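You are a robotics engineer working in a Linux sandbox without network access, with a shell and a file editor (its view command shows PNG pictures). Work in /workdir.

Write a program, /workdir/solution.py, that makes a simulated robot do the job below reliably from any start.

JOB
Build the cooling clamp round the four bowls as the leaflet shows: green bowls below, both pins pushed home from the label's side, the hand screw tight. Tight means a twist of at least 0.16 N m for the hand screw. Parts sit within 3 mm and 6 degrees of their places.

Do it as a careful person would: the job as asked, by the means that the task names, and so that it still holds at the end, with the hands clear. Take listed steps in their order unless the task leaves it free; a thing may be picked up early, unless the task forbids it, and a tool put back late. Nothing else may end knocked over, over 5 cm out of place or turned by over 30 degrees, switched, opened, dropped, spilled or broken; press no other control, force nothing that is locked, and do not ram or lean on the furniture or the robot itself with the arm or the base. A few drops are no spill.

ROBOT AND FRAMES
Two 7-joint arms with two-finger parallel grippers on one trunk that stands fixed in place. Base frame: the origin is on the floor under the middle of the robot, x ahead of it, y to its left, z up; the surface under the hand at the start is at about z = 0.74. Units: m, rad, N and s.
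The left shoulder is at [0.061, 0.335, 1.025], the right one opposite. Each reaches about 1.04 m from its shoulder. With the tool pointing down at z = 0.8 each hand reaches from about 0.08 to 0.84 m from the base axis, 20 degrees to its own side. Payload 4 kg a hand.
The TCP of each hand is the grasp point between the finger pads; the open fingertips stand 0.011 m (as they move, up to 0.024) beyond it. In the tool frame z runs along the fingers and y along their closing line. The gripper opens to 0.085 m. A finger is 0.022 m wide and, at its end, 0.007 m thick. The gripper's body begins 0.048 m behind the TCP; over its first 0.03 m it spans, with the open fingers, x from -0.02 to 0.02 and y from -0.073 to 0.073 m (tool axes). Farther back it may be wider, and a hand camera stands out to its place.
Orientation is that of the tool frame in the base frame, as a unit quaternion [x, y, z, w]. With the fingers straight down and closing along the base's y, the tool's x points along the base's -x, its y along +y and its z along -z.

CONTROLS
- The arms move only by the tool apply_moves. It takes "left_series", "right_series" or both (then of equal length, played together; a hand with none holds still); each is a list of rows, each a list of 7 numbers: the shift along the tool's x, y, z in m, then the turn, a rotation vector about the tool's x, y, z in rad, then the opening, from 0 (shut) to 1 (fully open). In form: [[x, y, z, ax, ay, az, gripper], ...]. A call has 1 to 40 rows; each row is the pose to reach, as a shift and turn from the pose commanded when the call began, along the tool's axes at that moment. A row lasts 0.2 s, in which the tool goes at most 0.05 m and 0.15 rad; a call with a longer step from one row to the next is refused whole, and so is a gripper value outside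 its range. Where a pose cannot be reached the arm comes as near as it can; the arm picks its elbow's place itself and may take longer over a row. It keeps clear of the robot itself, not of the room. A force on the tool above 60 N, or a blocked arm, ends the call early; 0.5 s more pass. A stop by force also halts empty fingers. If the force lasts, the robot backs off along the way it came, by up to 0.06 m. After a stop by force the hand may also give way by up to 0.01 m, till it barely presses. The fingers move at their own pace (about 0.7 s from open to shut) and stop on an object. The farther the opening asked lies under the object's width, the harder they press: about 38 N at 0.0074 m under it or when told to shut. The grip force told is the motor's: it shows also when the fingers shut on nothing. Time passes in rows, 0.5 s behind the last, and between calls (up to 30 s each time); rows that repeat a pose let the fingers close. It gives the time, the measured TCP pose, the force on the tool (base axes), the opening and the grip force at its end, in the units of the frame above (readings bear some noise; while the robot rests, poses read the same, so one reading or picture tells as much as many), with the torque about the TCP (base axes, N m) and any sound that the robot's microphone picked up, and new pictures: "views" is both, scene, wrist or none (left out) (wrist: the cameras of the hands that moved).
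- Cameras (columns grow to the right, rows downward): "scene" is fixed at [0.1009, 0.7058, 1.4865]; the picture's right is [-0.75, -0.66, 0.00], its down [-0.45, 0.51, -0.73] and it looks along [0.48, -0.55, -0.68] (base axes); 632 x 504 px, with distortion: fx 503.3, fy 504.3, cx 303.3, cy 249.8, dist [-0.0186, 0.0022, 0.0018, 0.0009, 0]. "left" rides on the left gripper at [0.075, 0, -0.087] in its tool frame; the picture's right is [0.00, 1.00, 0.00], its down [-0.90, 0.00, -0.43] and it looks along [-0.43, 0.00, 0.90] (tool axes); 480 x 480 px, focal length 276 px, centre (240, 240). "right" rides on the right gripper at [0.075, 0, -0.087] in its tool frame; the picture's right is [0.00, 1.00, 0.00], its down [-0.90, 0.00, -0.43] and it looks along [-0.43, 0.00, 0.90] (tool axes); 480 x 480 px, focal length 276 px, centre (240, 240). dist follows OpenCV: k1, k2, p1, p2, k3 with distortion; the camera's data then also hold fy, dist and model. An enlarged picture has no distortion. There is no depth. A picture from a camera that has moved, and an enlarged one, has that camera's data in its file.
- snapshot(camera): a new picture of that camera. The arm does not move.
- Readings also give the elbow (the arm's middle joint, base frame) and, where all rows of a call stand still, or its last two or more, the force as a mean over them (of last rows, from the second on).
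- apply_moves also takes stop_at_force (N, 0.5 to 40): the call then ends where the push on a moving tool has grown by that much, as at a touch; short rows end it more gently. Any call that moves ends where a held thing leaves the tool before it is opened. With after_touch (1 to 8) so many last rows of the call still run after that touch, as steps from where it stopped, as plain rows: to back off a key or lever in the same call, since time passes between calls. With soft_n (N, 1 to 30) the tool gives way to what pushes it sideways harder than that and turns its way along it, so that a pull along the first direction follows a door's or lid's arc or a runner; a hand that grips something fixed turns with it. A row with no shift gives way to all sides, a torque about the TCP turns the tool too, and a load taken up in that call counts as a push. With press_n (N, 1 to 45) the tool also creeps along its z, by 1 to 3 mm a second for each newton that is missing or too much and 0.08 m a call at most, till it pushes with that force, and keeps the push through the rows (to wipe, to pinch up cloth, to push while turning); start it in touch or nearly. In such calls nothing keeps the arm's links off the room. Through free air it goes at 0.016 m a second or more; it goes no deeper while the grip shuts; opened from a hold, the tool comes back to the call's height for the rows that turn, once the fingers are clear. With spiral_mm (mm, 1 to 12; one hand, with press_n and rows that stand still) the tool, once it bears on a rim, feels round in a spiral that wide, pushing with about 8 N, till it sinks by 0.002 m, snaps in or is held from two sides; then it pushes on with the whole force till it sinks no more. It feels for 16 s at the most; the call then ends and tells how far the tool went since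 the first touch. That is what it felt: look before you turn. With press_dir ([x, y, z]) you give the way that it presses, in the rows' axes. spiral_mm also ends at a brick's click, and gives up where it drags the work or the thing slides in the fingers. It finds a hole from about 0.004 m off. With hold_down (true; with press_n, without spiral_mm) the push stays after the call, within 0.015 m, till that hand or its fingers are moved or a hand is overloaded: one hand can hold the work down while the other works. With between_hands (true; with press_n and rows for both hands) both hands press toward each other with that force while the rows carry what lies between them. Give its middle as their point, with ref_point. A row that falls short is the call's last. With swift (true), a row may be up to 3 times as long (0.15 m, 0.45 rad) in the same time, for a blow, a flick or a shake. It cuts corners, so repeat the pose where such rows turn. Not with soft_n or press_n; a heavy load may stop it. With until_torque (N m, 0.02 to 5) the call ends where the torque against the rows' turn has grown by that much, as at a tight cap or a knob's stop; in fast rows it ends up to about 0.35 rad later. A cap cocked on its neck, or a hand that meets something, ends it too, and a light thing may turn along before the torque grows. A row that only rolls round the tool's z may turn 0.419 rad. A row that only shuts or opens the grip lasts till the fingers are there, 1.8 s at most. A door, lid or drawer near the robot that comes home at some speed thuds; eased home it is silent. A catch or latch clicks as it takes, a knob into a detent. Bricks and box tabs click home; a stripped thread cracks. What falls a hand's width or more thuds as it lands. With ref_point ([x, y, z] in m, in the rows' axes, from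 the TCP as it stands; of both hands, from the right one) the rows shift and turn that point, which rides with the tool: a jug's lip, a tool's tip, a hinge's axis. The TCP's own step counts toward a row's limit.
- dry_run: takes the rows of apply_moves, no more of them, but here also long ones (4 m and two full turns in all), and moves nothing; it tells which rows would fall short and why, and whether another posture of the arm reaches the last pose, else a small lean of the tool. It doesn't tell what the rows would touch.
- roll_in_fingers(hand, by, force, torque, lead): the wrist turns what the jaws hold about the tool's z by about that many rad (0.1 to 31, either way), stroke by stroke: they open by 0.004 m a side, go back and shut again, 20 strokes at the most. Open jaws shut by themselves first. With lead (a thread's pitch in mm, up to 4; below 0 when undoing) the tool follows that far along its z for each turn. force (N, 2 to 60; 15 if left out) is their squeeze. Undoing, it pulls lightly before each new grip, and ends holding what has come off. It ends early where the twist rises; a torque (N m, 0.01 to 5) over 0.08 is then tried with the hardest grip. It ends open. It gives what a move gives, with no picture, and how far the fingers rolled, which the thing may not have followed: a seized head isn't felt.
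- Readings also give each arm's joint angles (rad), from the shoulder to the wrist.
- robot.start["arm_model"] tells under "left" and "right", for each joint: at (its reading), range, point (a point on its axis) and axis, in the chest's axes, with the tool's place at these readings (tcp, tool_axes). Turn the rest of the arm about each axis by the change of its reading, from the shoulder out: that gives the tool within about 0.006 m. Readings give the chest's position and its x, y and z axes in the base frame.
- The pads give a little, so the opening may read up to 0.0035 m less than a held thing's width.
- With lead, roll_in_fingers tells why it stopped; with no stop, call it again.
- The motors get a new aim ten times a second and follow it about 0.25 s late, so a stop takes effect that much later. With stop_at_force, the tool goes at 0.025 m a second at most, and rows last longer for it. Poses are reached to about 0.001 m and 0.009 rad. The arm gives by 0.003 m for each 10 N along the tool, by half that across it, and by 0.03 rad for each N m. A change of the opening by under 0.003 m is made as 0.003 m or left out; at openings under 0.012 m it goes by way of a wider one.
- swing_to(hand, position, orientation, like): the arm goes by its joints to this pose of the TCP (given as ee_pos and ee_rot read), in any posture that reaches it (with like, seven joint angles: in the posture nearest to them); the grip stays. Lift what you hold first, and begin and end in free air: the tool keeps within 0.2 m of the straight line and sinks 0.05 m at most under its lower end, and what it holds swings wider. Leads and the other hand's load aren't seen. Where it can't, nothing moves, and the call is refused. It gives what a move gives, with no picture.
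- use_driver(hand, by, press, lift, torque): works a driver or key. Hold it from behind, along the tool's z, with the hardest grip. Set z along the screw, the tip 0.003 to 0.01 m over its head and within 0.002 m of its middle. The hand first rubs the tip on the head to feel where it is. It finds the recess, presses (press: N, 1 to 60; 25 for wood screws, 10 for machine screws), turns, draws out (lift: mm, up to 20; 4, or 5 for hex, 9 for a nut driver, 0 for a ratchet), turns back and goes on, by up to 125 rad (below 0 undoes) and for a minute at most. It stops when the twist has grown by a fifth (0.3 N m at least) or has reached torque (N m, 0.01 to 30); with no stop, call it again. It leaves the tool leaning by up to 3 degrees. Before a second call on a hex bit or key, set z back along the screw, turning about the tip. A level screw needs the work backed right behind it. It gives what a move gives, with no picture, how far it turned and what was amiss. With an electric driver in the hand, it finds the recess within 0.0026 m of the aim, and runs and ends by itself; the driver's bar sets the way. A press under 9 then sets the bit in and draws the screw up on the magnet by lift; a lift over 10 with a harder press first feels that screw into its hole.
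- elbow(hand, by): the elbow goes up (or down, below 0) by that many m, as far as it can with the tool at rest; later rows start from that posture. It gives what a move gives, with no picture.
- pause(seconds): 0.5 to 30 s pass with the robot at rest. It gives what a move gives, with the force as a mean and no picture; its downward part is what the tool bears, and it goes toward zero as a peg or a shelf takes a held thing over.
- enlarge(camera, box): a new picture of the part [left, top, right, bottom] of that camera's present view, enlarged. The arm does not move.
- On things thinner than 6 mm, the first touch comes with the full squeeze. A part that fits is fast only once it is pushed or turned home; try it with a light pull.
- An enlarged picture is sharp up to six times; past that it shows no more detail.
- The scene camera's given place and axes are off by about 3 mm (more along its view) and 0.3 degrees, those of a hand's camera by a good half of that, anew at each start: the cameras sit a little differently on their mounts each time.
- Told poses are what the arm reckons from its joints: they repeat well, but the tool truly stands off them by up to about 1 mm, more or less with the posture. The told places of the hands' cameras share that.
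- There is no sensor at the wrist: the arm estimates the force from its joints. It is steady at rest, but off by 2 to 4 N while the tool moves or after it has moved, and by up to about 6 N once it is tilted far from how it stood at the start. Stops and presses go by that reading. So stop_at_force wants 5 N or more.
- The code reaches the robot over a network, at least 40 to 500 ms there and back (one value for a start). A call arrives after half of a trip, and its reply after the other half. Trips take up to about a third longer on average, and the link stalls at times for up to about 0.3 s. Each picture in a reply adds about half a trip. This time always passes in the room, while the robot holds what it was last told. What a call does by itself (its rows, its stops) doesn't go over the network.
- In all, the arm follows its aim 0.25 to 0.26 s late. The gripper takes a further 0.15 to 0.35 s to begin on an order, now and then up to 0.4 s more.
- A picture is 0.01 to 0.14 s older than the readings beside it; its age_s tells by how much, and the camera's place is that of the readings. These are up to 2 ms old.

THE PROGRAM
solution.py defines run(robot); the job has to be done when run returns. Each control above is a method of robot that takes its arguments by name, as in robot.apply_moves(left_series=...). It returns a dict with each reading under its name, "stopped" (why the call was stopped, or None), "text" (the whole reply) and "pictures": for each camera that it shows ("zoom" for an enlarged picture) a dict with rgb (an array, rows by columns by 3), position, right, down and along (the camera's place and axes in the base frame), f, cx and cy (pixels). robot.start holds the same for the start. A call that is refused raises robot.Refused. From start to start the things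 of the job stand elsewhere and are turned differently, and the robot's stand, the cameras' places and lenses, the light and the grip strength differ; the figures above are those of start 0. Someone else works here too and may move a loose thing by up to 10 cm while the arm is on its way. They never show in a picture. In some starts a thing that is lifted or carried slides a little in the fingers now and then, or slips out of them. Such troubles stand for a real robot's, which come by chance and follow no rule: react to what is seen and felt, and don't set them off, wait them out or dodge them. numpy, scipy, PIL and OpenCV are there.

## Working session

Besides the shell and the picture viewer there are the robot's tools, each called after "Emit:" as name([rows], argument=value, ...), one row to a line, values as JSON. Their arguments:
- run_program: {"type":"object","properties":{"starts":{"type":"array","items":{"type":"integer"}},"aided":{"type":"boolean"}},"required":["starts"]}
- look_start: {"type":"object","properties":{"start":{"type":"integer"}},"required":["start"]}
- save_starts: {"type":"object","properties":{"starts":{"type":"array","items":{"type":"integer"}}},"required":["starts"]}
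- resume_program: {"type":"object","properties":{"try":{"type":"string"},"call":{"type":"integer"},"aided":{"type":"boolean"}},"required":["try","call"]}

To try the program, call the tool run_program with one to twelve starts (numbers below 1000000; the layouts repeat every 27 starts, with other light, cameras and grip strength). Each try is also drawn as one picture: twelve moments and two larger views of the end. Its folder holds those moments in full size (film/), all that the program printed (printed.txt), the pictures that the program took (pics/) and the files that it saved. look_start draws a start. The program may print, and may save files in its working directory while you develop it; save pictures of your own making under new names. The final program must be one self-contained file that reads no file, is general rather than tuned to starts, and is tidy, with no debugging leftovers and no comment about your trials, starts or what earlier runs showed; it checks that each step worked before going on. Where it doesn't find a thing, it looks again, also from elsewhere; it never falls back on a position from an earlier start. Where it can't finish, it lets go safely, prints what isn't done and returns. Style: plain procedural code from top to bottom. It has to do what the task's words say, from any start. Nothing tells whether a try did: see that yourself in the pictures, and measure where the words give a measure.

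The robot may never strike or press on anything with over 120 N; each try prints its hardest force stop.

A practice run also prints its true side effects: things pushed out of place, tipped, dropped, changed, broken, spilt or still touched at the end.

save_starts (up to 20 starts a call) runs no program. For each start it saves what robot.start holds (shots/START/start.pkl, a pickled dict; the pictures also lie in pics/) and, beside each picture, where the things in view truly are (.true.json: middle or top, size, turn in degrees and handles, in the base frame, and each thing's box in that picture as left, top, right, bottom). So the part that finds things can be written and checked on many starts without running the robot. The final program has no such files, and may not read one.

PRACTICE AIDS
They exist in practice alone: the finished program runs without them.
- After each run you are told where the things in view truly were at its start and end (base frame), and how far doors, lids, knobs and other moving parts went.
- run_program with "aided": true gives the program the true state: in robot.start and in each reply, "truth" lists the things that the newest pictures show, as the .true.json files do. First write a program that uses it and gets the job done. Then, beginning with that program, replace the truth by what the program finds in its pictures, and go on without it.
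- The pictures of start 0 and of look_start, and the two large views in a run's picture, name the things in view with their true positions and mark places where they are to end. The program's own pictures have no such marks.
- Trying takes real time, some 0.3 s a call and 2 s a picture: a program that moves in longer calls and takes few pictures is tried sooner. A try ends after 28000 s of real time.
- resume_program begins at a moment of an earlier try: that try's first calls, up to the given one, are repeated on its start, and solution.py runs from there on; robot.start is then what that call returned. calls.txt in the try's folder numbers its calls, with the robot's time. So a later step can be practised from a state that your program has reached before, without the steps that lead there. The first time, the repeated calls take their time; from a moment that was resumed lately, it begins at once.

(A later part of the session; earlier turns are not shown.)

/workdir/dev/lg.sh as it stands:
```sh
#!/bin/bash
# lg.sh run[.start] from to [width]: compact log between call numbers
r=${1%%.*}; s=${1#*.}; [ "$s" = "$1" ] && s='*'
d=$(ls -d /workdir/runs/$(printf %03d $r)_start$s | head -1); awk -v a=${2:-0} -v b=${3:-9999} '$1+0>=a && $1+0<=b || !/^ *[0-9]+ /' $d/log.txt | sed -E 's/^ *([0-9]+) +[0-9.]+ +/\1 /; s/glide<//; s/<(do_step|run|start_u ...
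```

View /workdir/runs/021_start12/film.png

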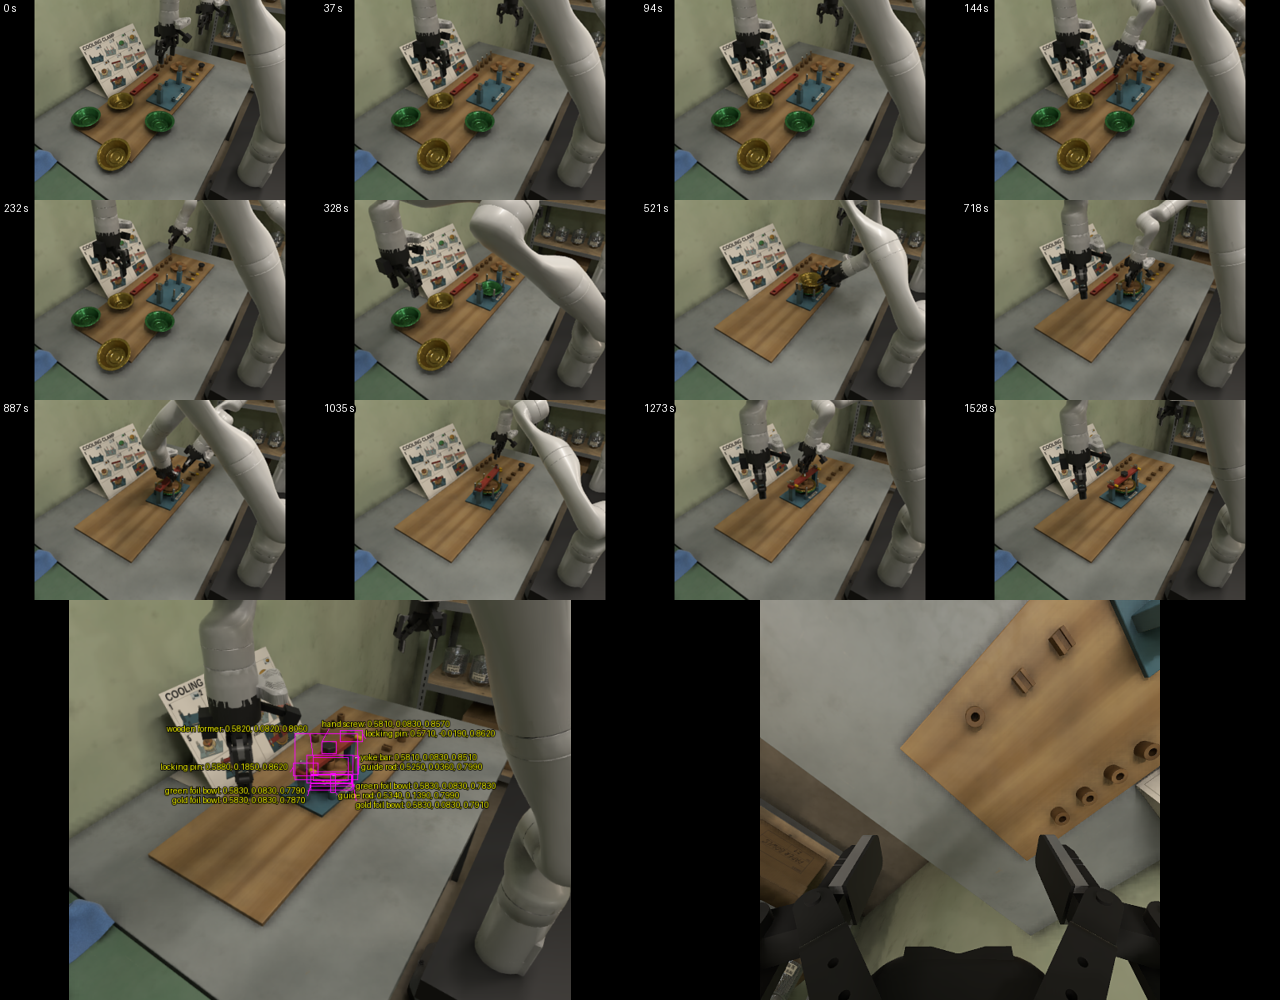

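```bash
cd /workdir && grep -n "=====" runs/021_start12/log.txt | head -40; for s in 10 12 8 13 14 17 4 16; do echo == $s; cat runs/021_start$s/printed.txt | cut -c1-200 | uniq -c | head -30; done
```

```text
27: 22   37.4 ===== rod 1
51: 49   87.1 ===== result rod 1 True
52: 49   87.1 ===== rod 2
78: 78  143.9 ===== result rod 2 True
79: 78  143.9 ===== rod 3
105:107  200.7 ===== result rod 3 True
106:107  200.7 ===== rod 4
132:136  257.7 ===== result rod 4 True
133:136  257.7 ===== bowl 1
164:167  321.2 ===== result bowl 1 True
165:167  321.2 ===== bowl 2
204:206  400.1 ===== result bowl 2 True
205:206  400.1 ===== bowl 3
241:244  473.1 ===== result bowl 3 True
242:244  473.1 ===== bowl 4
276:281  547.9 ===== result bowl 4 True
277:281  547.9 ===== former
405:395  748.3 ===== result former True
406:395  748.3 ===== yoke
436:425  808.3 ===== result yoke True
437:425  808.3 ===== pin 1
509:496  961.5 ===== result pin 1 True
510:496  961.5 ===== pin 2
635:614 1213.5 ===== result pin 2 True
636:614 1213.5 ===== hand screw
678:654 1295.8 ===== result hand screw True
== 10
      1 Trying again: the fingers did not get hold of the pin.
      1 The clamp is built and the hand screw is tight.
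== 12
      2 The former is not quite in its place.
      3 The pin is not quite in its place.
      1 The clamp is built and the hand screw is tight.
== 8
      4 The former is not quite in its place.
      1 Trying again: the pin has slipped out of the fingers.
      1 The pin is not quite in its place.
      1 Trying again: the pin does not show at its place.
      1 Trying again: the pin has slipped out of the fingers.
      1 Trying again: the pin does not show at its place.
      1 Trying again: the pin has slipped out of the fingers.
      1 Trying again: the pin does not show at its place.
      1 The pin is not quite in its place.
      1 The clamp is built and the hand screw is tight.
== 13
      3 Trying again: it does not show how the gold bowl sits in the fingers.
      1 Trying again: the pin has slipped out of the fingers.
      9 Trying again: the fingers did not get hold of the pin.
      1 Not done: pin 2, hand screw, tightening the hand screw.
== 14
     12 Trying again: no hand gets at the yoke.
      1 Not done: yoke, pin 1, pin 2, hand screw, tightening the hand screw.
== 17
     12 Trying again: the fingers did not get hold of the former.
      1 Not done: former, yoke, pin 1, pin 2, hand screw, tightening the hand screw.
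== 4
      1 Trying again: the green bowl has slipped out of the fingers.
      1 Trying again: the gold bowl has slipped out of the fingers.
      2 Trying again: no hand gets at the gold bowl.
      3 Trying again: it does not show how the gold bowl sits in the fingers.
      1 Trying again: the gold bowl does not show at its place.
      1 Not done: bowl 4, former, yoke, pin 1, pin 2, hand screw, tightening the hand screw.
== 16
      1 Trying again: the yoke has slipped out of the fingers.
      1 Trying again: the pin has slipped out of the fingers.
      2 Trying again: the fingers did not get hold of the pin.
      1 Trying again: the left hand did not get where it was sent.
      1 Trying again: the fingers did not get hold of the pin.
      1 Trying again: the pin has slipped out of the fingers.
      1 Not done: pin 2, hand screw, tightening the hand screw.
```

```bash
cd /workdir && grep -n "===== [a-z]* *[0-9]*$" runs/021_start17/log.txt | awk '{print $2,$3,$5,$6}' | tr '\n' ';'; echo; dev/lg.sh 21.17 130 330 170 | grep -v "travel<\|travel " | head -150
```

```text
21 29.3 rod 1;51 71.3 rod 2;80 118.2 rod 3;166.3 ===== 4 ;212.1 ===== 1 ;271.0 ===== 2 ;328.9 ===== 3 ;381.8 ===== 4 ;439.2 =====  ;
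130 R settle<thread_on 2 [492.6 78.6 859.2] yaw 0 F [-0.2 1.3 0] gap 10.1/33  
131 fit rod fit_load<measure_load<thread_on v [51] sup 0.96 moved [-0.1 0.2 0] 0.2deg tilt 0.5 err [1.2 -0.8 -0.7] truth [493 79 831] y-89 t0
132 R settle<thread_on 2 [491.7 78.6 855.4] yaw 0 F [0.8 0 0.6] gap 10.1/32  
133 R lower<thread_on 16 [492.2 78.5 827.6] yaw 0 F [1.7 0.9 4.2] gap 10.1/32  
134 R set_gap<let_go<thread_on 4 [491.9 78.5 825.6] yaw 0 F [-0.7 -0.7 0.5] gap 24.5/0  
135 R let_go<thread_on 6 [492 78.5 866] yaw 0 F [-0.7 0.6 -0.5] gap 24.5/0  
138 fit base update_base<inspect<build_in v [52] sup 0.97 moved [0.3 0.1 -0.1] err [0.4 -0.2 -0.7] truth [545 130 815] y-90 t0
139 fit rod measure<inspect<build_in v [53] sup 0.97 moved [-0.4 -0 -0.1] 0.1deg tilt 0.1 err [0.6 -0.8 -0.3] truth [493 79 799] y-89 t0
139 ===== result rod 4 True
139 ===== bowl 1
143 fit former measure<take_stock<search<build_in v [55] sup 0.75 moved [2.2 2 0.4] 0.4deg tilt 1.6 err [-60.1 627.6 0.3] truth [756 -303 780] y-139 t0
144 fit green bowl measure<search<build_in v [56] sup 0.93 moved [-0.6 -0 0] 0.6deg tilt 0.9 err [-0.5 -0.4 -0.9] truth [538 347 769] y-90 t0
149 fit green bowl measure<fetch<build_in v [58] sup 0.90 moved [0.3 -0.7 -0.6] 0.9deg tilt 0.7 err [-0.1 -0.9 -1.5] truth [538 347 769] y-90 t0
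149 fit green bowl measure<fetch<build_in v [57, 58] sup 0.94 moved [-0.4 0.2 0.1] 0.1deg tilt 0.6 err [-0.5 -0.6 -1.4] truth [538 347 769] y-90 t0
150 L fetch<build_in 4 [477.3 417.3 810] yaw 40 F [2.2 5.4 0] gap 25.9/0  
151 L settle<fetch 2 [481.3 412.9 806] yaw 40 F [3.6 1.7 1.3] gap 25.9/0  
152 L fetch<build_in 10 [497.1 395.3 783.7] yaw 40 F [2.3 3 2.5] gap 25.9/0  
153 L set_gap<fetch<build_in 4 [497.7 394.9 785.2] yaw 40 F [3.8 3.3 4.8] gap 7.9/32  
154 L lift<build_in 7 [496.4 395.5 824] yaw 40 F [0.3 3.5 0.7] gap 7.6/32  
157 fit base update_base<hover v [59] sup 0.90 moved [-0.7 0.3 0.7] 0.4deg err [-0.3 0.1 -0] truth [545 130 815] y-90 t0
158 fit green bowl fit_load<measure_load<hover v [60] sup 0.92 moved [0.1 -2 0.8] 2.2deg tilt 1.5 err [1.8 1.1 -1.6] truth [545 127 866] y-34 t1
158 fit green bowl fit_load<measure_load<hover v [60] sup 0.96 moved [-1.1 -2.9 1.8] 1.5deg tilt 1.2 err [0.4 0.1 -0.6] truth [545 127 866] y-34 t1
159 L settle 4 [483.3 121.9 854.5] yaw 100 F [1.3 2.8 -1.2] gap 7.6/32  
160 fit green bowl fit_load<measure_load<build_in v [61] sup 0.92 moved [-0.4 -0.5 0.3] 0.2deg tilt 0.3 err [1.9 0.6 -0.8] truth [543 129 837] y-34 t1
160 fit green bowl fit_load<measure_load<build_in v [61] sup 0.94 moved [-1.4 -1 0.9] 0.4deg tilt 0.1 err [0.8 0.1 -0.2] truth [543 129 837] y-34 t1
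161 L settle 2 [483.2 122.2 852.3] yaw 100 F [2.5 3.2 -0.6] gap 7.6/31  
162 L lower 27 [483.2 122.1 800.9] yaw 101 F [0.9 3.1 0.5] gap 7.6/32  
163 L set_gap<let_go 4 [483.2 122.1 800.9] yaw 101 F [0.8 3.2 0.5] gap 22/0  
164 L let_go 6 [448.2 118 820.4] yaw 101 F [3.6 3.3 0.1] gap 22/0  
165 L put_bowl<build_in 2 [448.2 116.9 845.7] yaw 101 F [1.8 2.4 -0.8] gap 22/0  
170 fit base update_base<inspect<build_in v [62] sup 0.95 moved [-0 0.5 0] 0.2deg err [-0.3 0.6 -0] truth [545 130 815] y-90 t0
171 fit green bowl measure<inspect<build_in v [63] sup 0.97 moved [-0.4 -0.6 -1.2] 3.2deg tilt 3.2 err [1.5 0.9 -0.9] truth [542 129 779] y-34 t0
171 ===== result bowl 1 True
171 ===== bowl 2
174 fit green bowl measure<search<build_in v [65] sup 0.94 moved [-0.1 -0.5 -0] 0.4deg tilt 0.6 err [-0.7 -0.1 -1.7] truth [763 521 769] y-3 t0
179 fit green bowl measure<fetch<build_in v [67] sup 0.99 moved [0.8 0 0.3] 0.5deg tilt 0.8 err [0.1 -0.1 -1.4] truth [763 521 769] y-3 t0
179 fit green bowl measure<fetch<build_in v [66, 67] sup 0.99 moved [-0.7 0.2 0.3] 0.2deg tilt 0.6 err [-0.6 0.1 -1.1] truth [763 521 769] y-3 t0
180 L fetch<build_in 4 [674.4 552.1 810.4] yaw 70 F [1.7 3.6 0.2] gap 25.9/0  
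181 L settle<fetch 2 [680.6 550.9 805.9] yaw 70 F [3.3 3.2 2.6] gap 25.9/0  
182 L fetch<build_in 10 [702.9 543.3 784.1] yaw 70 F [2.7 4.6 1.1] gap 25.9/0  
183 L set_gap<fetch<build_in 4 [703.3 543.1 785.7] yaw 70 F [4.5 4.4 3.5] gap 7.2/31  
184 L lift<build_in 7 [702.8 542.8 823.9] yaw 70 F [1.2 3.2 0.4] gap 7.2/32  
188 fit base update_base<hover v [68] sup 0.90 moved [0.1 -0.7 0.1] 0.2deg err [-0.2 -0.1 0.1] truth [545 130 815] y-90 t0
189 fit green bowl fit_load<measure_load<hover v [69] sup 1.00 moved [-0.2 -0.4 0.2] 1.6deg tilt 1.3 err [1.3 1.9 -1.4] truth [544 129 866] y26 t0
190 L settle 4 [483 119.6 854.7] yaw 100 F [1.5 1.9 -2] gap 7.2/32  
191 L settle 2 [483 119.4 854.8] yaw 101 F [2.9 2.2 -0.6] gap 7.2/32  
192 fit green bowl fit_load<measure_load<build_in v [70] sup 0.94 moved [-0.1 -0.4 0.2] 0.4deg tilt 0.2 err [1.5 1.2 -1.4] truth [543 128 837] y26 t1
193 L settle 2 [483.8 119.8 852.8] yaw 101 F [2.7 3.3 -0.7] gap 7.2/32  
194 L settle 2 [483.3 120.6 852.9] yaw 101 F [1.3 3.3 -0.5] gap 7.2/31  
195 L lower 17 [483 120.5 822.2] yaw 101 F [2.6 3.4 0.2] gap 7.2/31  
196 L set_gap<let_go 4 [482.9 120.5 822.3] yaw 101 F [1.5 1.6 -0.2] gap 20.9/0  
197 L let_go 6 [448.4 114.6 842.4] yaw 101 F [2.4 2.2 -0.6] gap 20.9/0  
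198 L put_bowl<build_in 2 [448 114.9 867.1] yaw 101 F [3.2 4.5 -0.6] gap 20.9/0  
203 fit base update_base<inspect<build_in v [71] sup 0.97 moved [-0.6 0.2 -0] 0.3deg err [-0.7 0.1 0.1] truth [545 130 815] y-90 t0
204 fit green bowl measure<inspect<build_in v [72] sup 0.88 moved [-1 1.2 -1] 2.5deg tilt 2.5 err [0.7 0.3 -0.4] truth [542 131 783] y26 t0
204 ===== result bowl 2 True
204 ===== bowl 3
207 fit former measure<take_stock<search<build_in v [74] sup 0.72 moved [-0.6 0.2 -1.2] 0.6deg tilt 1.1 err [-60.6 628 -0.9] truth [756 -303 780] y-139 t0
208 fit gold bowl measure<search<build_in v [75] sup 1.00 moved [-1.5 -3.5 5] 1.6deg tilt 0.4 err [-0.8 0.2 -1.1] truth [702 347 769] y-90 t0
213 fit gold bowl measure<fetch<build_in v [77] sup 0.97 moved [-0.9 0.2 0.6] 0.8deg tilt 0.5 err [-1.7 0.2 -0.6] truth [702 347 769] y-90 t0
213 fit gold bowl measure<fetch<build_in v [76, 77] sup 0.99 moved [0.3 0.1 -0] 0.1deg tilt 0.6 err [-1.4 0.3 -0.6] truth [702 347 769] y-90 t0
214 L fetch<build_in 4 [640.6 418.7 810.9] yaw 40 F [3.7 3.8 0.3] gap 25.9/0  
215 L settle<fetch 2 [644.4 414.4 806.3] yaw 40 F [2.2 2.2 2.5] gap 25.9/0  
216 L fetch<build_in 10 [660.1 396.4 785] yaw 40 F [1.5 3 0.9] gap 25.9/0  
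217 L set_gap<fetch<build_in 4 [660.7 395.6 786.4] yaw 40 F [3.3 2.4 3.9] gap 7.6/32  
218 L lift<build_in 7 [660.2 395.4 825.2] yaw 40 F [3 2 0] gap 7.6/32  
221 fit base update_base<hover v [78] sup 0.91 moved [0.2 -0.3 0] 0.2deg err [-0.5 -0.2 0.1] truth [545 130 815] y-90 t0
222 fit gold bowl fit_load<measure_load<hover v [79] sup 0.92 moved [-0.1 -1 0.1] 2.6deg tilt 1.9 err [0.5 0.6 -1] truth [543 129 865] y-32 t2
222 fit gold bowl fit_load<measure_load<hover v [79] sup 0.91 moved [-0.7 -1.5 0.7] 2.0deg tilt 2.1 err [-0.2 0.2 -0.4] truth [543 129 865] y-32 t2
223 L settle 4 [483.4 120.9 854.5] yaw 101 F [1.2 2.8 -0.5] gap 7.6/31  
224 fit gold bowl fit_load<measure_load<build_in v [80] sup 0.92 moved [0 -0.3 0.1] 0.5deg tilt 0.2 err [1 0.7 -1.4] truth [544 129 837] y-32 t1
224 fit gold bowl fit_load<measure_load<build_in v [80] sup 0.90 moved [-0.1 -0.5 0.2] 0.4deg tilt 0.3 err [0.8 0.5 -1.3] truth [544 129 837] y-32 t1
225 L settle 2 [483.2 120.8 852.7] yaw 101 F [1.1 2.2 -2.5] gap 7.6/32  
226 L lower 14 [482.7 121.3 827] yaw 101 F [2.6 4.8 1] gap 7.6/32  
227 L set_gap<let_go 4 [482.7 121.3 827.2] yaw 101 F [2.7 4.9 1.3] gap 21.2/0  
228 L let_go 6 [448.4 116.5 847.7] yaw 101 F [2.7 2.4 0.1] gap 21.2/0  
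229 L put_bowl<build_in 2 [448 116.5 872.5] yaw 101 F [1.9 3.7 -1.4] gap 21.2/0  
234 fit base update_base<inspect<build_in v [81] sup 0.97 moved [-0.2 0.4 -0] 0.2deg err [-0.8 0.1 0.1] truth [545 130 815] y-90 t0
235 fit gold bowl measure<inspect<build_in v [82] sup 1.00 moved [-1.5 0.4 -0.6] 2.1deg tilt 2.1 err [-0.8 -0.3 0.1] truth [543 131 787] y-34 t0
235 ===== result bowl 3 True
235 ===== bowl 4
238 fit gold bowl measure<search<build_in v [84] sup 0.93 moved [-0.4 -1.5 3.3] 2.2deg tilt 2 err [-1.5 -0.2 -1.3] truth [530 523 769] y160 t0
243 fit gold bowl measure<fetch<build_in v [86] sup 1.00 moved [0.4 0 0.1] 2.9deg tilt 0.9 err [-0.3 -0.3 -1.2] truth [530 523 769] y160 t0
243 fit gold bowl measure<fetch<build_in v [85, 86] sup 0.99 moved [-0.5 -0 0.1] 0.1deg tilt 0.8 err [-0.8 -0.3 -1.1] truth [530 523 769] y160 t0
244 L fetch<build_in 4 [448.9 569.4 810.9] yaw 60 F [2.5 4.1 1.1] gap 25.6/0  
245 L settle<fetch 2 [453.6 566.5 804.8] yaw 60 F [2.9 5.7 1.6] gap 25.6/0  
246 L fetch<build_in 9 [474.4 554.4 784.5] yaw 60 F [2 5.5 0.8] gap 25.6/0  
247 L set_gap<fetch<build_in 4 [474.8 554.1 784.9] yaw 60 F [1.7 3.2 3.4] gap 7.9/32  
248 L lift<build_in 7 [474.1 554.6 824.4] yaw 60 F [2.7 2.8 0] gap 7.9/32  
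252 fit base update_base<hover v [87] sup 0.93 moved [0.5 -0.2 0] 0.2deg err [-0.3 -0 0.1] truth [545 130 815] y-90 t0
253 fit gold bowl fit_load<measure_load<hover v [88] sup 0.88 moved [-0.4 1.8 0.8] 2.3deg tilt 1.8 err [2.6 0.7 -1.4] truth [542 131 867] y-159 t2
253 fit gold bowl fit_load<measure_load<hover v [88] sup 0.90 moved [-2.7 1.7 1.9] 1.7deg tilt 1.6 err [0.1 0.5 -0.3] truth [542 131 867] y-159 t2
254 L settle 4 [483.6 118.2 853.1] yaw 99 F [1.5 2.6 0] gap 7.2/32  
255 L settle 2 [483.2 117.8 854.9] yaw 99 F [3.1 2.8 -0.3] gap 7.2/32  
256 fit gold bowl fit_load<measure_load<build_in v [89] sup 0.92 moved [-1.6 0.7 -1.7] 2.7deg tilt 2.9 err [-0.8 -1.1 0.4] truth [543 132 834] y-156 t3
256 fit gold bowl fit_load<measure_load<build_in v [89] sup 0.94 moved [-1.2 1.2 -2] 2.5deg tilt 2.7 err [-0.4 -0.6 0.1] truth [543 132 834] y-156 t3
257 L settle 2 [485 117 851.5] yaw 100 F [2.2 3.7 -0.3] gap 7.2/32  
258 L lower 12 [484.9 117.6 829.8] yaw 100 F [2.2 3.3 -0.5] gap 7.2/32  
259 L set_gap<let_go 4 [484.9 117.4 830] yaw 99 F [1.7 3.6 -1.5] gap 20.9/0  
260 L let_go 6 [450.3 110.6 849.8] yaw 99 F [3.2 2.7 -1.4] gap 20.9/0  
261 L put_bowl<build_in 2 [449.7 110.3 874.9] yaw 99 F [1.9 3.8 -1.3] gap 20.9/0  
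266 fit base update_base<inspect<build_in v [90] sup 0.92 moved [-0.4 -0.1 -0.2] 0.2deg err [-0.7 -0.1 -0.1] truth [545 130 815] y-90 t0
267 fit gold bowl measure<inspect<build_in v [91] sup 0.97 moved [-2.8 0.2 -0.8] 3.5deg tilt 3.5 err [0.6 -0.6 -1] truth [540 131 792] y-155 t0
267 ===== result bowl 4 True
267 ===== former
270 fit former measure<take_stock<search<build_in v [93] sup 0.00 moved [0 0 0] tilt 1.1 err [-60.6 628 -0.9] truth [756 -303 780] y-139 t0
273 fit former measure<take_stock<search<build_in v [95] sup 0.84 moved [-3.9 0.1 -6.6] 3.8deg tilt 10.6 err [-186 448.5 -2.4] truth [756 -303 780] y-139 t0
273 fit former measure<take_stock<search<build_in v [95] sup 0.82 moved [-1.4 1.9 -0.7] 5.8deg tilt 9.9 err [-186.1 447.9 -3.2] truth [756 -303 780] y-139 t0
276 fit former measure<survey<search<build_in v [96] sup 0.83 moved [1.8 1.6 4.5] 9.9deg tilt 19.7 err [-188.4 447.3 2.5] truth [756 -303 780] y-139 t0
276 fit former measure<survey<search<build_in v [96] sup 0.81 moved [3.7 0.7 0.8] 14.4deg tilt 34 err [-190.3 445.3 6.5] truth [756 -303 780] y-139 t0
279 fit former measure<survey<search<build_in v [96, 97] sup 0.81 moved [-1.9 0.8 6.5] 8.2deg tilt 35 err [-193.8 448.8 13.2] truth [756 -303 780] y-139 t0
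279 fit former measure<survey<search<build_in v [96, 97] sup 0.83 moved [1.1 -1.7 1.7] 1.3deg tilt 35.3 err [-193 447.6 15] truth [756 -303 780] y-139 t0
284 fit former measure<fetch<build_in v [99] sup 0.87 moved [-2.2 2.7 -1.1] 0.9deg tilt 36.3 err [-195.6 450.2 14.1] truth [756 -303 780] y-139 t0
284 fit former measure<fetch<build_in v [98, 99] sup 0.82 moved [-0.7 1.7 -0.2] 0.6deg tilt 36.9 err [-196.5 451.9 14.1] truth [756 -303 780] y-139 t0
285 L fetch<build_in 4 [592.8 154.8 851.4] yaw 43 F [-0.2 -1.5 -1.2] gap 60.5/0  
286 L settle<fetch 2 [588.9 153.8 843.3] yaw 43 F [1.1 -2 0.2] gap 60.5/0  
287 L fetch<build_in 9 [575.1 153.7 814] yaw 43 F [-1 -0.8 -1.6] gap 60.5/0  
288 L set_gap<fetch<build_in 4 [575.2 153.7 814.2] yaw 43 F [-1.1 -0.8 -1.6] gap 0/25  
289 L set_gap<fetch<build_in 4 [575.2 153.7 814.2] yaw 43 F [-1.1 -0.8 -1.7] gap 60.1/0  
290 L fetch<build_in 5 [596.5 155.8 859.5] yaw 43 F [-1.5 -0.4 0.2] gap 60.1/0  
290 PRINT Trying again: the fingers did not get hold of the former.
294 fit former measure<take_stock<search<build_in v [101] sup 0.35 moved [-4.3 -2.1 -1] 1.0deg tilt 37.4 err [-200.9 449.4 13.3] truth [756 -303 780] y-139 t0
295 fit former measure<take_stock<search<build_in v [102] sup 0.58 moved [-1.7 4.1 2.5] 0.9deg tilt 13.7 err [-4.5 10 -5.3] truth [756 -303 780] y-139 t0
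295 fit former measure<take_stock<search<build_in v [102] sup 0.52 moved [0 -3.2 -1.6] 2.9deg tilt 12.2 err [-3.1 6.5 -7] truth [756 -303 780] y-139 t0
296 fit former measure<take_stock<search<build_in v [103] sup 0.61 moved [0.3 0.7 -0.1] 1.7deg tilt 2 err [37.4 359.3 37.1] truth [756 -303 780] y-139 t0
296 fit former measure<take_stock<search<build_in v [103] sup 0.65 moved [0.2 0.1 -0.3] 0.5deg tilt 1.5 err [37.5 359.2 36.8] truth [756 -303 780] y-139 t0
297 fit former measure<take_stock<search<build_in v [104] sup 0.63 moved [-1.2 2.2 1.8] 2.7deg tilt 6.7 err [45.6 352.9 16.8] truth [756 -303 780] y-139 t0
297 fit former measure<take_stock<search<build_in v [104] sup 0.63 moved [0.3 -0.4 -0.4] 0.3deg tilt 6.4 err [46.1 352.6 16.4] truth [756 -303 780] y-139 t0
301 fit former measure<take_stock<search<build_in v [106] sup 0.82 moved [1 -2.3 12.2] 5.1deg tilt 5.7 err [-221.1 410.6 60.1] truth [756 -303 780] y-139 t0
301 fit former measure<take_stock<search<build_in v [106] sup 0.91 moved [0.7 -2.2 7.2] 4.4deg tilt 10.1 err [-220.8 410.5 67.6] truth [756 -303 780] y-139 t0
304 fit former measure<survey<search<build_in v [107] sup 0.71 moved [-5.2 2.8 -6.7] 0.2deg tilt 10.2 err [-226.1 413.3 60.9] truth [756 -303 780] y-139 t0
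304 fit former measure<survey<search<build_in v [107] sup 0.82 moved [-2.2 0.2 0.3] 3.3deg tilt 9.3 err [-226.8 413.4 61.1] truth [756 -303 780] y-139 t0
307 fit former measure<survey<search<build_in v [107, 108] sup 0.72 moved [0 3.8 1] 5.0deg tilt 4.4 err [-226.8 414.8 61.9] truth [756 -303 780] y-139 t0
307 fit former measure<survey<search<build_in v [107, 108] sup 0.69 moved [0.4 0.6 -1.2] 1.4deg tilt 3.1 err [-226.6 414.8 60.6] truth [756 -303 780] y-139 t0
313 fit former measure<fetch<build_in v [110] sup 0.57 moved [0.8 -0.2 0.3] 0.8deg tilt 3.4 err [-225.4 414.8 60.9] truth [756 -303 780] y-139 t0
313 fit former measure<fetch<build_in v [109, 110] sup 0.59 moved [-0.3 -1 0.2] 0.7deg tilt 2.9 err [-225.5 413.6 61.1] truth [756 -303 780] y-139 t0
314 R fetch<build_in 4 [522.4 107.2 906.3] yaw -0 F [0.6 0.5 -0.2] gap 60.5/0  
315 R settle<fetch 2 [523.1 107.3 897.7] yaw -0 F [0.7 0.6 2] gap 60.5/0  
316 R settle<fetch 2 [523.5 108.4 898.3] yaw -1 F [0.7 -0.2 0.2] gap 60.5/0  
317 R fetch<build_in 10 [530.1 109.1 866.9] yaw -0 F [0.3 0 1.3] gap 60.5/0  
318 R set_gap<fetch<build_in 4 [530 109 867] yaw -0 F [0.4 0.1 1.3] gap 0/25  
319 R set_gap<fetch<build_in 4 [530 109 867] yaw -0 F [0.3 0.1 1.3] gap 60.5/0  
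320 R fetch<build_in 5 [520.5 106.3 916.2] yaw -0 F [0 0.1 0.4] gap 60.5/0  
320 PRINT Trying again: the fingers did not get hold of the former.
323 fit former measure<take_stock<search<build_in v [112] sup 0.78 moved [-2.9 4 2.7] 0.5deg tilt 3.2 err [-228.7 417.7 63.7] truth [756 -303 780] y-139 t0
324 fit former measure<search<build_in v [113] sup 0.78 moved [0.6 0.6 1.7] 0.5deg tilt 3.3 err [-228.3 418.3 65.4] truth [756 -303 780] y-139 t0
329 fit former measure<fetch<build_in v [115] sup 0.61 moved [-0.2 -2 0.6] 0.9deg tilt 4.2 err [-228.6 416.7 66] truth [756 -303 780] y-139 t0
329 fit former measure<fetch<build_in v [114, 115] sup 0.57 moved [0.3 -0.3 -0.1] 1.1deg tilt 5.2 err [-228.6 416.9 65.9] truth [756 -303 780] y-139 t0
330 R fetch<build_in 4 [520.1 108 911] yaw -1 F [0.6 0.7 1.3] gap 60.5/0  
```

```bash
cd /workdir && dev/lg.sh 21.12 281 395 170 | grep -v "travel<\|travel " | cut -c1-175
```

```text
281 fit gold bowl measure<inspect<build_in v [90] sup 0.99 moved [1.3 -0.6 -0.6] 2.4deg tilt 2.4 err [-1 0.2 -1] truth [547 79 792] y-179 t0
281 ===== result bowl 4 True
281 ===== former
285 fit former measure<search<build_in v [92] sup 1.00 moved [0.1 0.1 -0.5] 0.3deg tilt 0.3 err [-1.1 -0.2 -2.1] truth [625 -170 780] y-90 t0
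290 fit former measure<fetch<build_in v [94] sup 0.96 moved [0.1 0.7 2.1] 0.8deg tilt 0.5 err [-0.7 0.2 0] truth [625 -170 780] y-90 t0
290 fit former measure<fetch<build_in v [93, 94] sup 0.96 moved [-0.2 0.1 -0.1] tilt 0.5 err [-0.9 0.3 -0.1] truth [625 -170 780] y-90 t0
291 R fetch<build_in 4 [615.5 -169.6 844.8] yaw 0 F [-0.9 -0.1 -1.3] gap 60/0  
292 R settle<fetch 2 [617.9 -169.3 837] yaw -0 F [-0.6 -1.1 -0.8] gap 60/0  
293 R settle<fetch 2 [616.7 -169 837.1] yaw 0 F [-1.2 -1.4 -1] gap 60/0  
294 R fetch<build_in 10 [623.9 -169.3 806.4] yaw -0 F [-2.1 0.1 -1.1] gap 60/0  
295 R set_gap<fetch<build_in 4 [624.2 -169.1 807.7] yaw -0 F [-2.5 -1.2 1.9] gap 36/26  
296 R lift<build_in 7 [623.4 -169.8 846.4] yaw -0 F [-0.7 -0.6 -2.8] gap 36/26  
299 fit base update_base<hover v [95] sup 0.95 moved [-0.1 -0.8 -0.6] 0.2deg err [-0.7 -0.5 -0.9] truth [545 80 815] y-90 t0
300 fit former fit_load<measure_load<hover v [96] sup 0.87 moved [1.1 -0 -0] 0.5deg tilt 0.7 err [-0.9 -0.3 -1] truth [546 81 858] y-90 t1
300 fit former fit_load<measure_load<hover v [96] sup 0.88 moved [1.2 -0 -0.1] 0.7deg tilt 0.9 err [-0.9 -0.3 -1] truth [546 81 858] y-90 t1
300 fit former fit_load<measure_load<hover v [96] sup 0.87 moved [1.2 -0 -0.1] 0.9deg tilt 1.1 err [-0.9 -0.3 -1.1] truth [546 81 858] y-90 t1
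301 R settle 3 [543.4 79.5 863.1] yaw -0 F [-1.7 -0.3 -2.6] gap 36/26  
302 fit former fit_load<measure_load<build_in v [97] sup 0.93 moved [-0.1 0 0.2] 0.6deg tilt 0.7 err [-0.5 -0.4 -0.5] truth [545 80 836] y-90 t0
302 fit former fit_load<measure_load<build_in v [97] sup 0.93 moved [-0.2 0 0.3] 0.9deg tilt 0.9 err [-0.5 -0.4 -0.4] truth [545 80 836] y-90 t0
303 R settle 2 [544 79.6 859.3] yaw -0 F [-1.4 0.1 -2.9] gap 36/26  
304 R settle 2 [543.9 79.5 858.9] yaw 0 F [-1.3 0.1 -3] gap 36/26  
305 R lower 19 [544.1 80.3 831.9] yaw -0 F [-2.3 -3.1 10] gap 36/27  
306 R settle 2 [543.8 79.9 832.2] yaw -0 F [-1 -1.3 5.4] gap 36/26  
307 R settle 2 [542.8 79.3 832.9] yaw 0 F [-0.7 -1.3 1.8] gap 36/26  
308 fit base update_base<build_in v [98] sup 0.93 moved [0.3 0.1 0.6] err [-0.4 -0.3 -0.3] truth [545 80 815] y-90 t0
308 fit gold bowl stack_offset<build_in v [98] sup 0.98 moved [0.9 -0.8 -2.1] 0.5deg tilt 0.5 err [-0.5 -0.3 -0.5] truth [546 79 790] y-179 t0
309 R put_former<build_in 4 [541.2 81 832.5] yaw 0 F [-0.9 -0.9 2.3] gap 36/26  
310 fit base update_base<build_in v [99] sup 0.94 moved [-0.1 -0.2 -0.3] err [-0.4 -0.5 -0.6] truth [545 80 815] y-90 t0
310 fit gold bowl stack_offset<build_in v [99] sup 0.98 moved [-0.9 1 -2.2] 0.5deg tilt 0.5 err [-0.4 -0.6 -0.9] truth [544 81 790] y-179 t0
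311 R put_former<build_in 7 [545.1 77.6 833.2] yaw 0 F [-1.5 -1.2 -0.5] gap 36/26  
312 fit base update_base<build_in v [100] sup 0.91 moved [-0.2 -0.3 0.3] err [-0.7 -0.7 -0.3] truth [545 80 815] y-90 t0
312 fit gold bowl stack_offset<build_in v [100] sup 0.93 moved [3.4 -2 -1.6] 0.6deg tilt 0.6 err [-1.3 -0.8 -0] truth [549 78 790] y-179 t0
313 R put_former<build_in 6 [542.1 80.5 833.4] yaw 0 F [-1.3 -1.5 -1.2] gap 36/26  
314 fit base update_base<build_in v [101] sup 0.93 moved [0.1 0.3 -0.2] err [-0.5 -0.5 -0.5] truth [545 80 815] y-90 t0
314 fit gold bowl stack_offset<build_in v [101] sup 0.91 moved [0.1 0.8 -1.5] 0.5deg tilt 0.5 err [-0.3 0.2 -1.1] truth [545 80 791] y-179 t0
315 R settle 2 [542.9 79.1 833.4] yaw 0 F [-1.3 -0.8 -1.6] gap 36/26  
316 R settle 2 [544 79.5 834.2] yaw 0 F [-1.7 -0.6 -2.1] gap 36/26  
317 R lower 5 [544.3 80.6 832.4] yaw 0 F [-1.6 -1.1 4] gap 36/26  
318 R set_gap<let_go 4 [544.1 80.7 833.3] yaw 0 F [-1.2 -1 -1.5] gap 50/0  
319 R let_go 6 [544.2 79.4 868] yaw 0 F [-0.6 -1.7 -2.4] gap 50/0  
322 fit base update_base<inspect<build_in v [102] sup 0.98 moved [-0.3 -0 -0] 0.1deg err [-0.8 -0.5 -0.6] truth [545 80 815] y-90 t0
323 fit former measure<inspect<build_in v [103] sup 1.00 moved [0.9 1.2 -1.9] 0.3deg tilt 0.3 err [-1 -0.3 -0.4] truth [546 81 806] y-89 t0
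323 fit gold bowl stack_offset<stack_centred<build_in v [103] sup 0.99 moved [2.3 1.1 -0.6] 0.1deg tilt 0.1 err [-0.5 -0.4 -0.3] truth [547 81 791] y-179 t0
323 PRINT The former is not quite in its place.
328 fit former measure<fetch<build_in v [105] sup 0.96 moved [-0.2 -0.2 0.7] 0.8deg tilt 0.6 err [-0.8 -0.6 0.2] truth [546 81 806] y-89 t0
328 fit former measure<fetch<build_in v [104, 105] sup 0.97 moved [-0.1 0.1 0.1] 0.1deg tilt 0.5 err [-1 -0.5 0.3] truth [546 81 806] y-89 t0
329 R fetch<build_in 4 [536.1 81.3 871.2] yaw 0 F [-1.9 -1.7 -2.2] gap 60/0  
330 R settle<fetch 2 [538 80.2 863.2] yaw 0 F [-1.2 -1.1 -1.9] gap 60/0  
331 R fetch<build_in 9 [545.4 81 832.5] yaw -0 F [-1.1 -1.2 -0.3] gap 60/0  
332 R set_gap<fetch<build_in 4 [545.5 81.1 832.9] yaw -0 F [-1.2 -1.2 1.3] gap 36/26  
333 R lift<build_in 7 [545.5 80.9 872.4] yaw -0 F [-2.6 -0.1 -2.8] gap 36/26  
336 fit base update_base<hover v [106] sup 0.91 moved [0.2 0 0.3] 0.1deg err [-0.6 -0.5 -0.3] truth [545 80 815] y-90 t0
337 fit former fit_load<measure_load<hover v [107] sup 0.87 moved [0.6 0 -1.1] 0.4deg tilt 0.4 err [-0.4 -0.2 -0.6] truth [545 80 857] y-90 t0
337 fit former fit_load<measure_load<hover v [107] sup 0.87 moved [0.7 0 -1.2] 0.7deg tilt 0.8 err [-0.4 -0.2 -0.7] truth [545 80 857] y-90 t0
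337 fit former fit_load<measure_load<hover v [107] sup 0.87 moved [0.8 0 -1.3] 0.8deg tilt 0.9 err [-0.5 -0.2 -0.8] truth [545 80 857] y-90 t0
338 R settle 3 [544.2 79.1 863.7] yaw -0 F [-1.4 -1.1 -3.8] gap 36/25  
339 fit former fit_load<measure_load<build_in v [108] sup 0.93 moved [-0.3 -0 0.1] 0.6deg tilt 0.7 err [-0.9 -0.7 0.1] truth [545 80 836] y-90 t0
339 fit former fit_load<measure_load<build_in v [108] sup 0.93 moved [-0.3 -0 0.1] 0.8deg tilt 0.9 err [-0.8 -0.7 0.1] truth [545 80 836] y-90 t0
340 R settle 2 [545.7 80 858.9] yaw 0 F [-1.6 -1.1 -3.4] gap 36/26  
341 R settle 2 [544.7 79.3 859.6] yaw 0 F [-1 -0.7 -3.8] gap 36/26  
342 R lower 19 [545.2 80.9 832.1] yaw -0 F [-1.7 -1.1 6.8] gap 36/26  
343 R settle 2 [544.5 79.4 832.4] yaw 0 F [-1.1 -0.8 3.6] gap 36/26  
344 R settle 2 [543.8 78.7 832.8] yaw 0 F [-1.3 -0.4 1.6] gap 36/26  
345 fit base update_base<build_in v [109] sup 0.93 moved [-0.1 0 -0.1] 0.1deg err [-0.7 -0.5 -0.4] truth [545 80 815] y-90 t0
345 fit gold bowl stack_offset<build_in v [109] sup 0.98 moved [-0 -0.4 -2.4] 0.7deg tilt 0.7 err [-1.6 -0 -0.9] truth [546 79 790] y-179 t1
346 R settle 2 [544.8 79.2 833.1] yaw 0 F [-1.5 -0.7 -0.1] gap 36/26  
347 R settle 2 [544.7 79.1 833.4] yaw 0 F [-1.6 -0.7 -0.5] gap 36/25  
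348 R lower 4 [545.5 80 832.1] yaw -0 F [-1.5 -0.9 4.8] gap 36/26  
349 R set_gap<let_go 4 [545.4 80 833.2] yaw -0 F [-1.1 -0.7 -1.5] gap 50/0  
350 R let_go 6 [545 80.1 868.1] yaw 0 F [-1.2 -1.7 -1.7] gap 50/0  
353 fit base update_base<inspect<build_in v [110] sup 0.95 moved [-0.1 0.1 -0.1] 0.1deg err [-0.9 -0.4 -0.5] truth [545 80 815] y-90 t0
354 fit former measure<inspect<build_in v [111] sup 1.00 moved [0.9 0.7 -2.1] 0.2deg tilt 0.2 err [-1.1 -0.7 -0.6] truth [546 81 806] y-90 t0
354 fit gold bowl stack_offset<stack_centred<build_in v [111] sup 1.00 moved [3 1.1 -0.8] 0.2deg tilt 0.2 err [-0.8 -0.3 -0.4] truth [548 81 791] y-179 t0
354 PRINT The former is not quite in its place.
359 fit former measure<fetch<build_in v [113] sup 0.97 moved [-0.2 -0.2 0.6] 0.8deg tilt 0.6 err [-0.9 -1 0] truth [546 81 806] y-90 t0
359 fit former measure<fetch<build_in v [112, 113] sup 0.97 moved [-0.2 0.1 0] 0.1deg tilt 0.6 err [-1.2 -0.9 0] truth [546 81 806] y-90 t0
360 R fetch<build_in 4 [535.9 80 870.7] yaw 0 F [-2 -0.4 -0.9] gap 60/0  
361 R settle<fetch 2 [537.6 81.2 863.8] yaw 0 F [-1.6 -1.5 -0.8] gap 60/0  
362 R settle<fetch 2 [538.1 80.1 863] yaw 0 F [-2 -1.3 -1.2] gap 60/0  
363 R fetch<build_in 9 [544.3 80.4 831.9] yaw -0 F [-2.1 -0.4 -1] gap 60/0  
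364 R set_gap<fetch<build_in 4 [544.5 80.6 832.7] yaw -0 F [-2 -0.6 0.7] gap 36/26  
365 R lift<build_in 7 [543.6 80.4 872.5] yaw -0 F [-2.1 -0.5 -3.1] gap 36/26  
368 fit base update_base<hover v [114] sup 0.93 moved [-0 -0.1 -0.2] 0.1deg err [-0.9 -0.5 -0.7] truth [545 80 815] y-90 t0
369 fit former fit_load<measure_load<hover v [115] sup 0.93 moved [0.4 0 -1] 0.2deg tilt 0.5 err [-1.1 -0.4 -0.5] truth [546 80 856] y-90 t0
369 fit former fit_load<measure_load<hover v [115] sup 0.87 moved [0.8 0.1 -1.3] 0.9deg tilt 0.6 err [-1.3 -0.4 -0.8] truth [546 80 856] y-90 t0
370 R settle 3 [543.7 79 863.6] yaw 0 F [-1.5 -0.5 -2.5] gap 36/26  
371 R settle 2 [543.7 79.1 863.3] yaw 0 F [-1.5 -0.8 -2.5] gap 36/26  
372 fit former fit_load<measure_load<build_in v [116] sup 0.93 moved [0.1 0 0.1] 0.1deg tilt 0.2 err [-0.6 0.1 -0.3] truth [545 79 836] y-90 t1
372 fit former fit_load<measure_load<build_in v [116] sup 0.93 moved [0.1 0 0.2] 0.2deg tilt 0.2 err [-0.6 0.1 -0.2] truth [545 79 836] y-90 t1
373 R settle 2 [543.4 79.9 858.4] yaw 0 F [-1.8 -0.3 -2.6] gap 36/26  
374 R settle 2 [543.7 80.2 859.4] yaw 0 F [-1.4 -0.6 -1.9] gap 36/26  
375 R lower 19 [544.1 79.4 834] yaw 0 F [-3.5 -2.9 11.3] gap 36/26  
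376 R settle 2 [544.2 79.4 834] yaw -0 F [-0.8 -0.5 6.4] gap 36/25  
377 R settle 2 [542.8 79.7 834] yaw -0 F [-1.6 -0.7 2.4] gap 36/26  
378 fit base update_base<build_in v [117] sup 0.94 moved [0.4 -0.2 0.4] err [-0.5 -0.7 -0.3] truth [545 80 815] y-90 t0
378 fit gold bowl stack_offset<build_in v [117] sup 0.96 moved [1.3 1.3 -0.9] 0.4deg tilt 0.4 err [-1.2 -0.5 -0.3] truth [547 81 791] y-179 t0
379 R put_former<build_in 5 [540.8 76.8 833.8] yaw 0 F [-1.6 1.2 0.4] gap 36/26  
380 fit base update_base<build_in v [118] sup 0.93 moved [-0.1 0.1 -0.4] err [-0.6 -0.6 -0.7] truth [545 80 815] y-90 t0
380 fit gold bowl stack_offset<build_in v [118] sup 0.93 moved [-0.5 -1.7 -0.8] 0.6deg tilt 0.6 err [-1.1 -0.5 -0.6] truth [545 78 791] y-179 t0
381 R put_former<build_in 8 [544.6 80.1 834.6] yaw 0 F [-2.3 -1.3 -3] gap 36/26  
382 fit base update_base<build_in v [119] sup 0.94 moved [0.1 -0.1 0.2] 0.1deg err [-0.5 -0.8 -0.5] truth [545 80 815] y-90 t0
382 fit gold bowl stack_offset<build_in v [119] sup 0.98 moved [1.5 0.3 -0.7] 0.4deg tilt 0.4 err [-0.9 -0.5 -1.3] truth [547 80 792] y-179 t0
383 R put_former<build_in 5 [542.2 79.2 836.5] yaw 0 F [-1.5 -1.1 -3.4] gap 36/25  
384 fit base update_base<build_in v [120] sup 0.93 moved [0 0.2 0.5] err [-0.4 -0.5 -0] truth [545 80 815] y-90 t0
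384 fit gold bowl stack_offset<build_in v [120] sup 0.94 moved [1.4 0.1 -0.9] 0.3deg tilt 0.3 err [-1.1 -0.5 -0.1] truth [547 80 791] y-179 t0
385 R put_former<build_in 3 [540.8 79.1 835.7] yaw 0 F [-1.3 -0.6 -3.2] gap 36/26  
386 fit base update_base<build_in v [121] sup 0.93 moved [0.2 -0.2 -0.5] err [-0.2 -0.8 -0.5] truth [545 80 815] y-90 t0
386 fit gold bowl stack_offset<build_in v [121] sup 0.96 moved [0.4 -0 -0.8] 0.4deg tilt 0.4 err [-0.8 -0.9 -0.4] truth [546 80 791] y-180 t0
387 R settle 2 [543.4 79.4 836] yaw 0 F [-1.1 -0.6 -3.6] gap 36/26  
388 R settle 2 [544.4 79.9 836.2] yaw 0 F [-1.2 -1 -3.3] gap 36/26  
389 R lower 5 [544.6 78.9 832.7] yaw 0 F [-1.7 -0.7 0.1] gap 36/26  
390 R set_gap<let_go 4 [544.5 78.9 833.2] yaw 0 F [-1.3 -0.5 -2.7] gap 50/0  
391 R let_go 6 [544.3 78.7 869.8] yaw 0 F [-2.2 -0.1 -1.5] gap 50/0  
394 fit base update_base<inspect<build_in v [122] sup 0.98 moved [-0.6 0.3 -0] 0.1deg err [-0.8 -0.5 -0.6] truth [545 80 815] y-90 t0
395 fit former measure<inspect<build_in v [123] sup 1.00 moved [1.3 -1 -2] 0.3deg tilt 0.3 err [-0.7 -0.5 -0.6] truth [546 79 806] y-90 t0
395 fit gold bowl stack_offset<stack_centred<build_in v [123] sup 1.00 moved [1.4 -0.2 -0.7] 0.1deg tilt 0.1 err [-0.4 -0.7 -0.4] truth [546 80 791] y-180 t0
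395 ===== result former True
395 ===== yoke
```

```bash
cd /workdir && grep -n "does not show how" runs/021_start13/log.txt | head -3; a=$(grep "does not show how" runs/021_start13/log.txt | head -1 | awk '{print $1}'); dev/lg.sh 21.13 $((a-16)) $((a+12)) 170 | grep -v "travel<\|travel "
```

```text
212:217  320.8 PRINT Trying again: it does not show how the gold bowl sits in the fingers.
219:221  322.7 PRINT Trying again: it does not show how the gold bowl sits in the fingers.
226:225  324.5 PRINT Trying again: it does not show how the gold bowl sits in the fingers.
203 fit gold bowl measure<search<build_in v [72] sup 1.00 moved [-0.1 -0.3 1.7] 0.9deg tilt 0.6 err [0 0.4 -0.3] truth [702 247 769] y-90 t0
208 fit gold bowl measure<fetch<build_in v [74] sup 0.97 moved [-0.1 0.1 -0.2] 1.2deg tilt 0.9 err [0.1 0.3 -0.5] truth [702 247 769] y-90 t0
208 fit gold bowl measure<fetch<build_in v [73, 74] sup 0.98 moved [-0.3 0.1 0.1] 0.2deg tilt 0.8 err [-0.2 0.4 -0.3] truth [702 247 769] y-90 t0
209 L fetch<build_in 4 [621.2 293.9 811] yaw 60 F [1 -0.9 -1.6] gap 25.5/0  
210 L settle<fetch 2 [626 290.6 805.9] yaw 60 F [0.8 -1 -1.3] gap 25.5/0  
211 L fetch<build_in 9 [647.7 278.7 784.8] yaw 60 F [0.8 -0.7 -0.6] gap 25.5/0  
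212 L set_gap<fetch<build_in 4 [647.5 279.3 786.2] yaw 59 F [1.5 -1.1 1.7] gap 9.1/24  
213 L lift<build_in 7 [647.1 279.5 825.2] yaw 60 F [0.7 -1.2 -1.4] gap 9.1/25  
216 fit base update_base<hover v [75] sup 0.92 moved [-0.4 0.5 0] 0.1deg err [-0.3 0.8 0.1] truth [545 30 815] y-90 t0
217 fit gold bowl fit_load<measure_load<hover v [76] sup 0.25 moved [1.1 -0.1 1] 0.9deg tilt 1.1 err [-0.4 2.1 12.2] truth [548 28 853] y-46 t8
217 fit gold bowl fit_load<measure_load<hover v [76] sup 0.45 moved [1.1 -1.8 -2] 2.5deg tilt 2.3 err [-1.1 0.6 9.2] truth [548 28 853] y-46 t8
217 fit gold bowl fit_load<measure_load<hover v [76] sup 0.44 moved [0.3 1.8 -0.8] 7.7deg tilt 5.9 err [-2.1 5.3 10.4] truth [548 28 853] y-46 t8
217 fit gold bowl fit_load<measure_load<hover v [76] sup 0.45 moved [0.9 -1.5 -1.1] 4.1deg tilt 3 err [-1.3 1.2 10.1] truth [548 28 853] y-46 t8
217 PRINT Trying again: it does not show how the gold bowl sits in the fingers.
220 fit base update_base<hover v [77] sup 0.93 moved [-0.2 -0 0.3] err [-0.5 0.8 0.4] truth [545 30 815] y-90 t0
221 fit gold bowl fit_load<measure_load<hover v [78] sup 0.45 moved [0.1 -0.8 -0.6] 3.9deg tilt 3.2 err [-2.6 1.3 10.8] truth [547 29 853] y-46 t9
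221 fit gold bowl fit_load<measure_load<hover v [78] sup 0.46 moved [0.7 -2.8 -0.8] 2.1deg tilt 2 err [-1.9 -1.1 10.6] truth [547 29 853] y-46 t9
221 fit gold bowl fit_load<measure_load<hover v [78] sup 0.46 moved [1.3 -0.5 -1.3] 4.4deg tilt 3.6 err [-1.5 1.7 10.1] truth [547 29 853] y-46 t9
221 fit gold bowl fit_load<measure_load<hover v [78] sup 0.48 moved [1.1 -1.1 -1] 4.8deg tilt 3.5 err [-1.7 1.1 10.4] truth [547 29 853] y-46 t9
221 PRINT Trying again: it does not show how the gold bowl sits in the fingers.
224 fit base update_base<hover v [79] sup 0.95 moved [0.3 -0.1 -0.2] err [-0.3 0.7 0.2] truth [545 30 815] y-90 t0
225 fit gold bowl fit_load<measure_load<hover v [80] sup 0.30 moved [0.7 0.1 0.7] 3.5deg tilt 3.8 err [-1.6 1.8 12] truth [546 29 854] y-47 t9
225 fit gold bowl fit_load<measure_load<hover v [80] sup 0.44 moved [1.2 -2.1 -1] 2.1deg tilt 2.2 err [-0.5 0.2 10.2] truth [546 29 854] y-47 t9
225 fit gold bowl fit_load<measure_load<hover v [80] sup 0.46 moved [1.1 -0.7 -1.4] 4.4deg tilt 3.7 err [-0.8 2 9.8] truth [546 29 854] y-47 t9
225 fit gold bowl fit_load<measure_load<hover v [80] sup 0.48 moved [0.7 -0.8 -0.9] 5.8deg tilt 4.2 err [-1.3 2.1 10.3] truth [546 29 854] y-47 t9
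225 PRINT Trying again: it does not show how the gold bowl sits in the fingers.
229 L lower<set_down 18 [622.8 294.5 792.4] yaw 29 F [-0.7 -0.7 1.8] gap 8.7/24  !! ["stopped in row 15 (left hand): the force on the tool changed by as much as was asked
```

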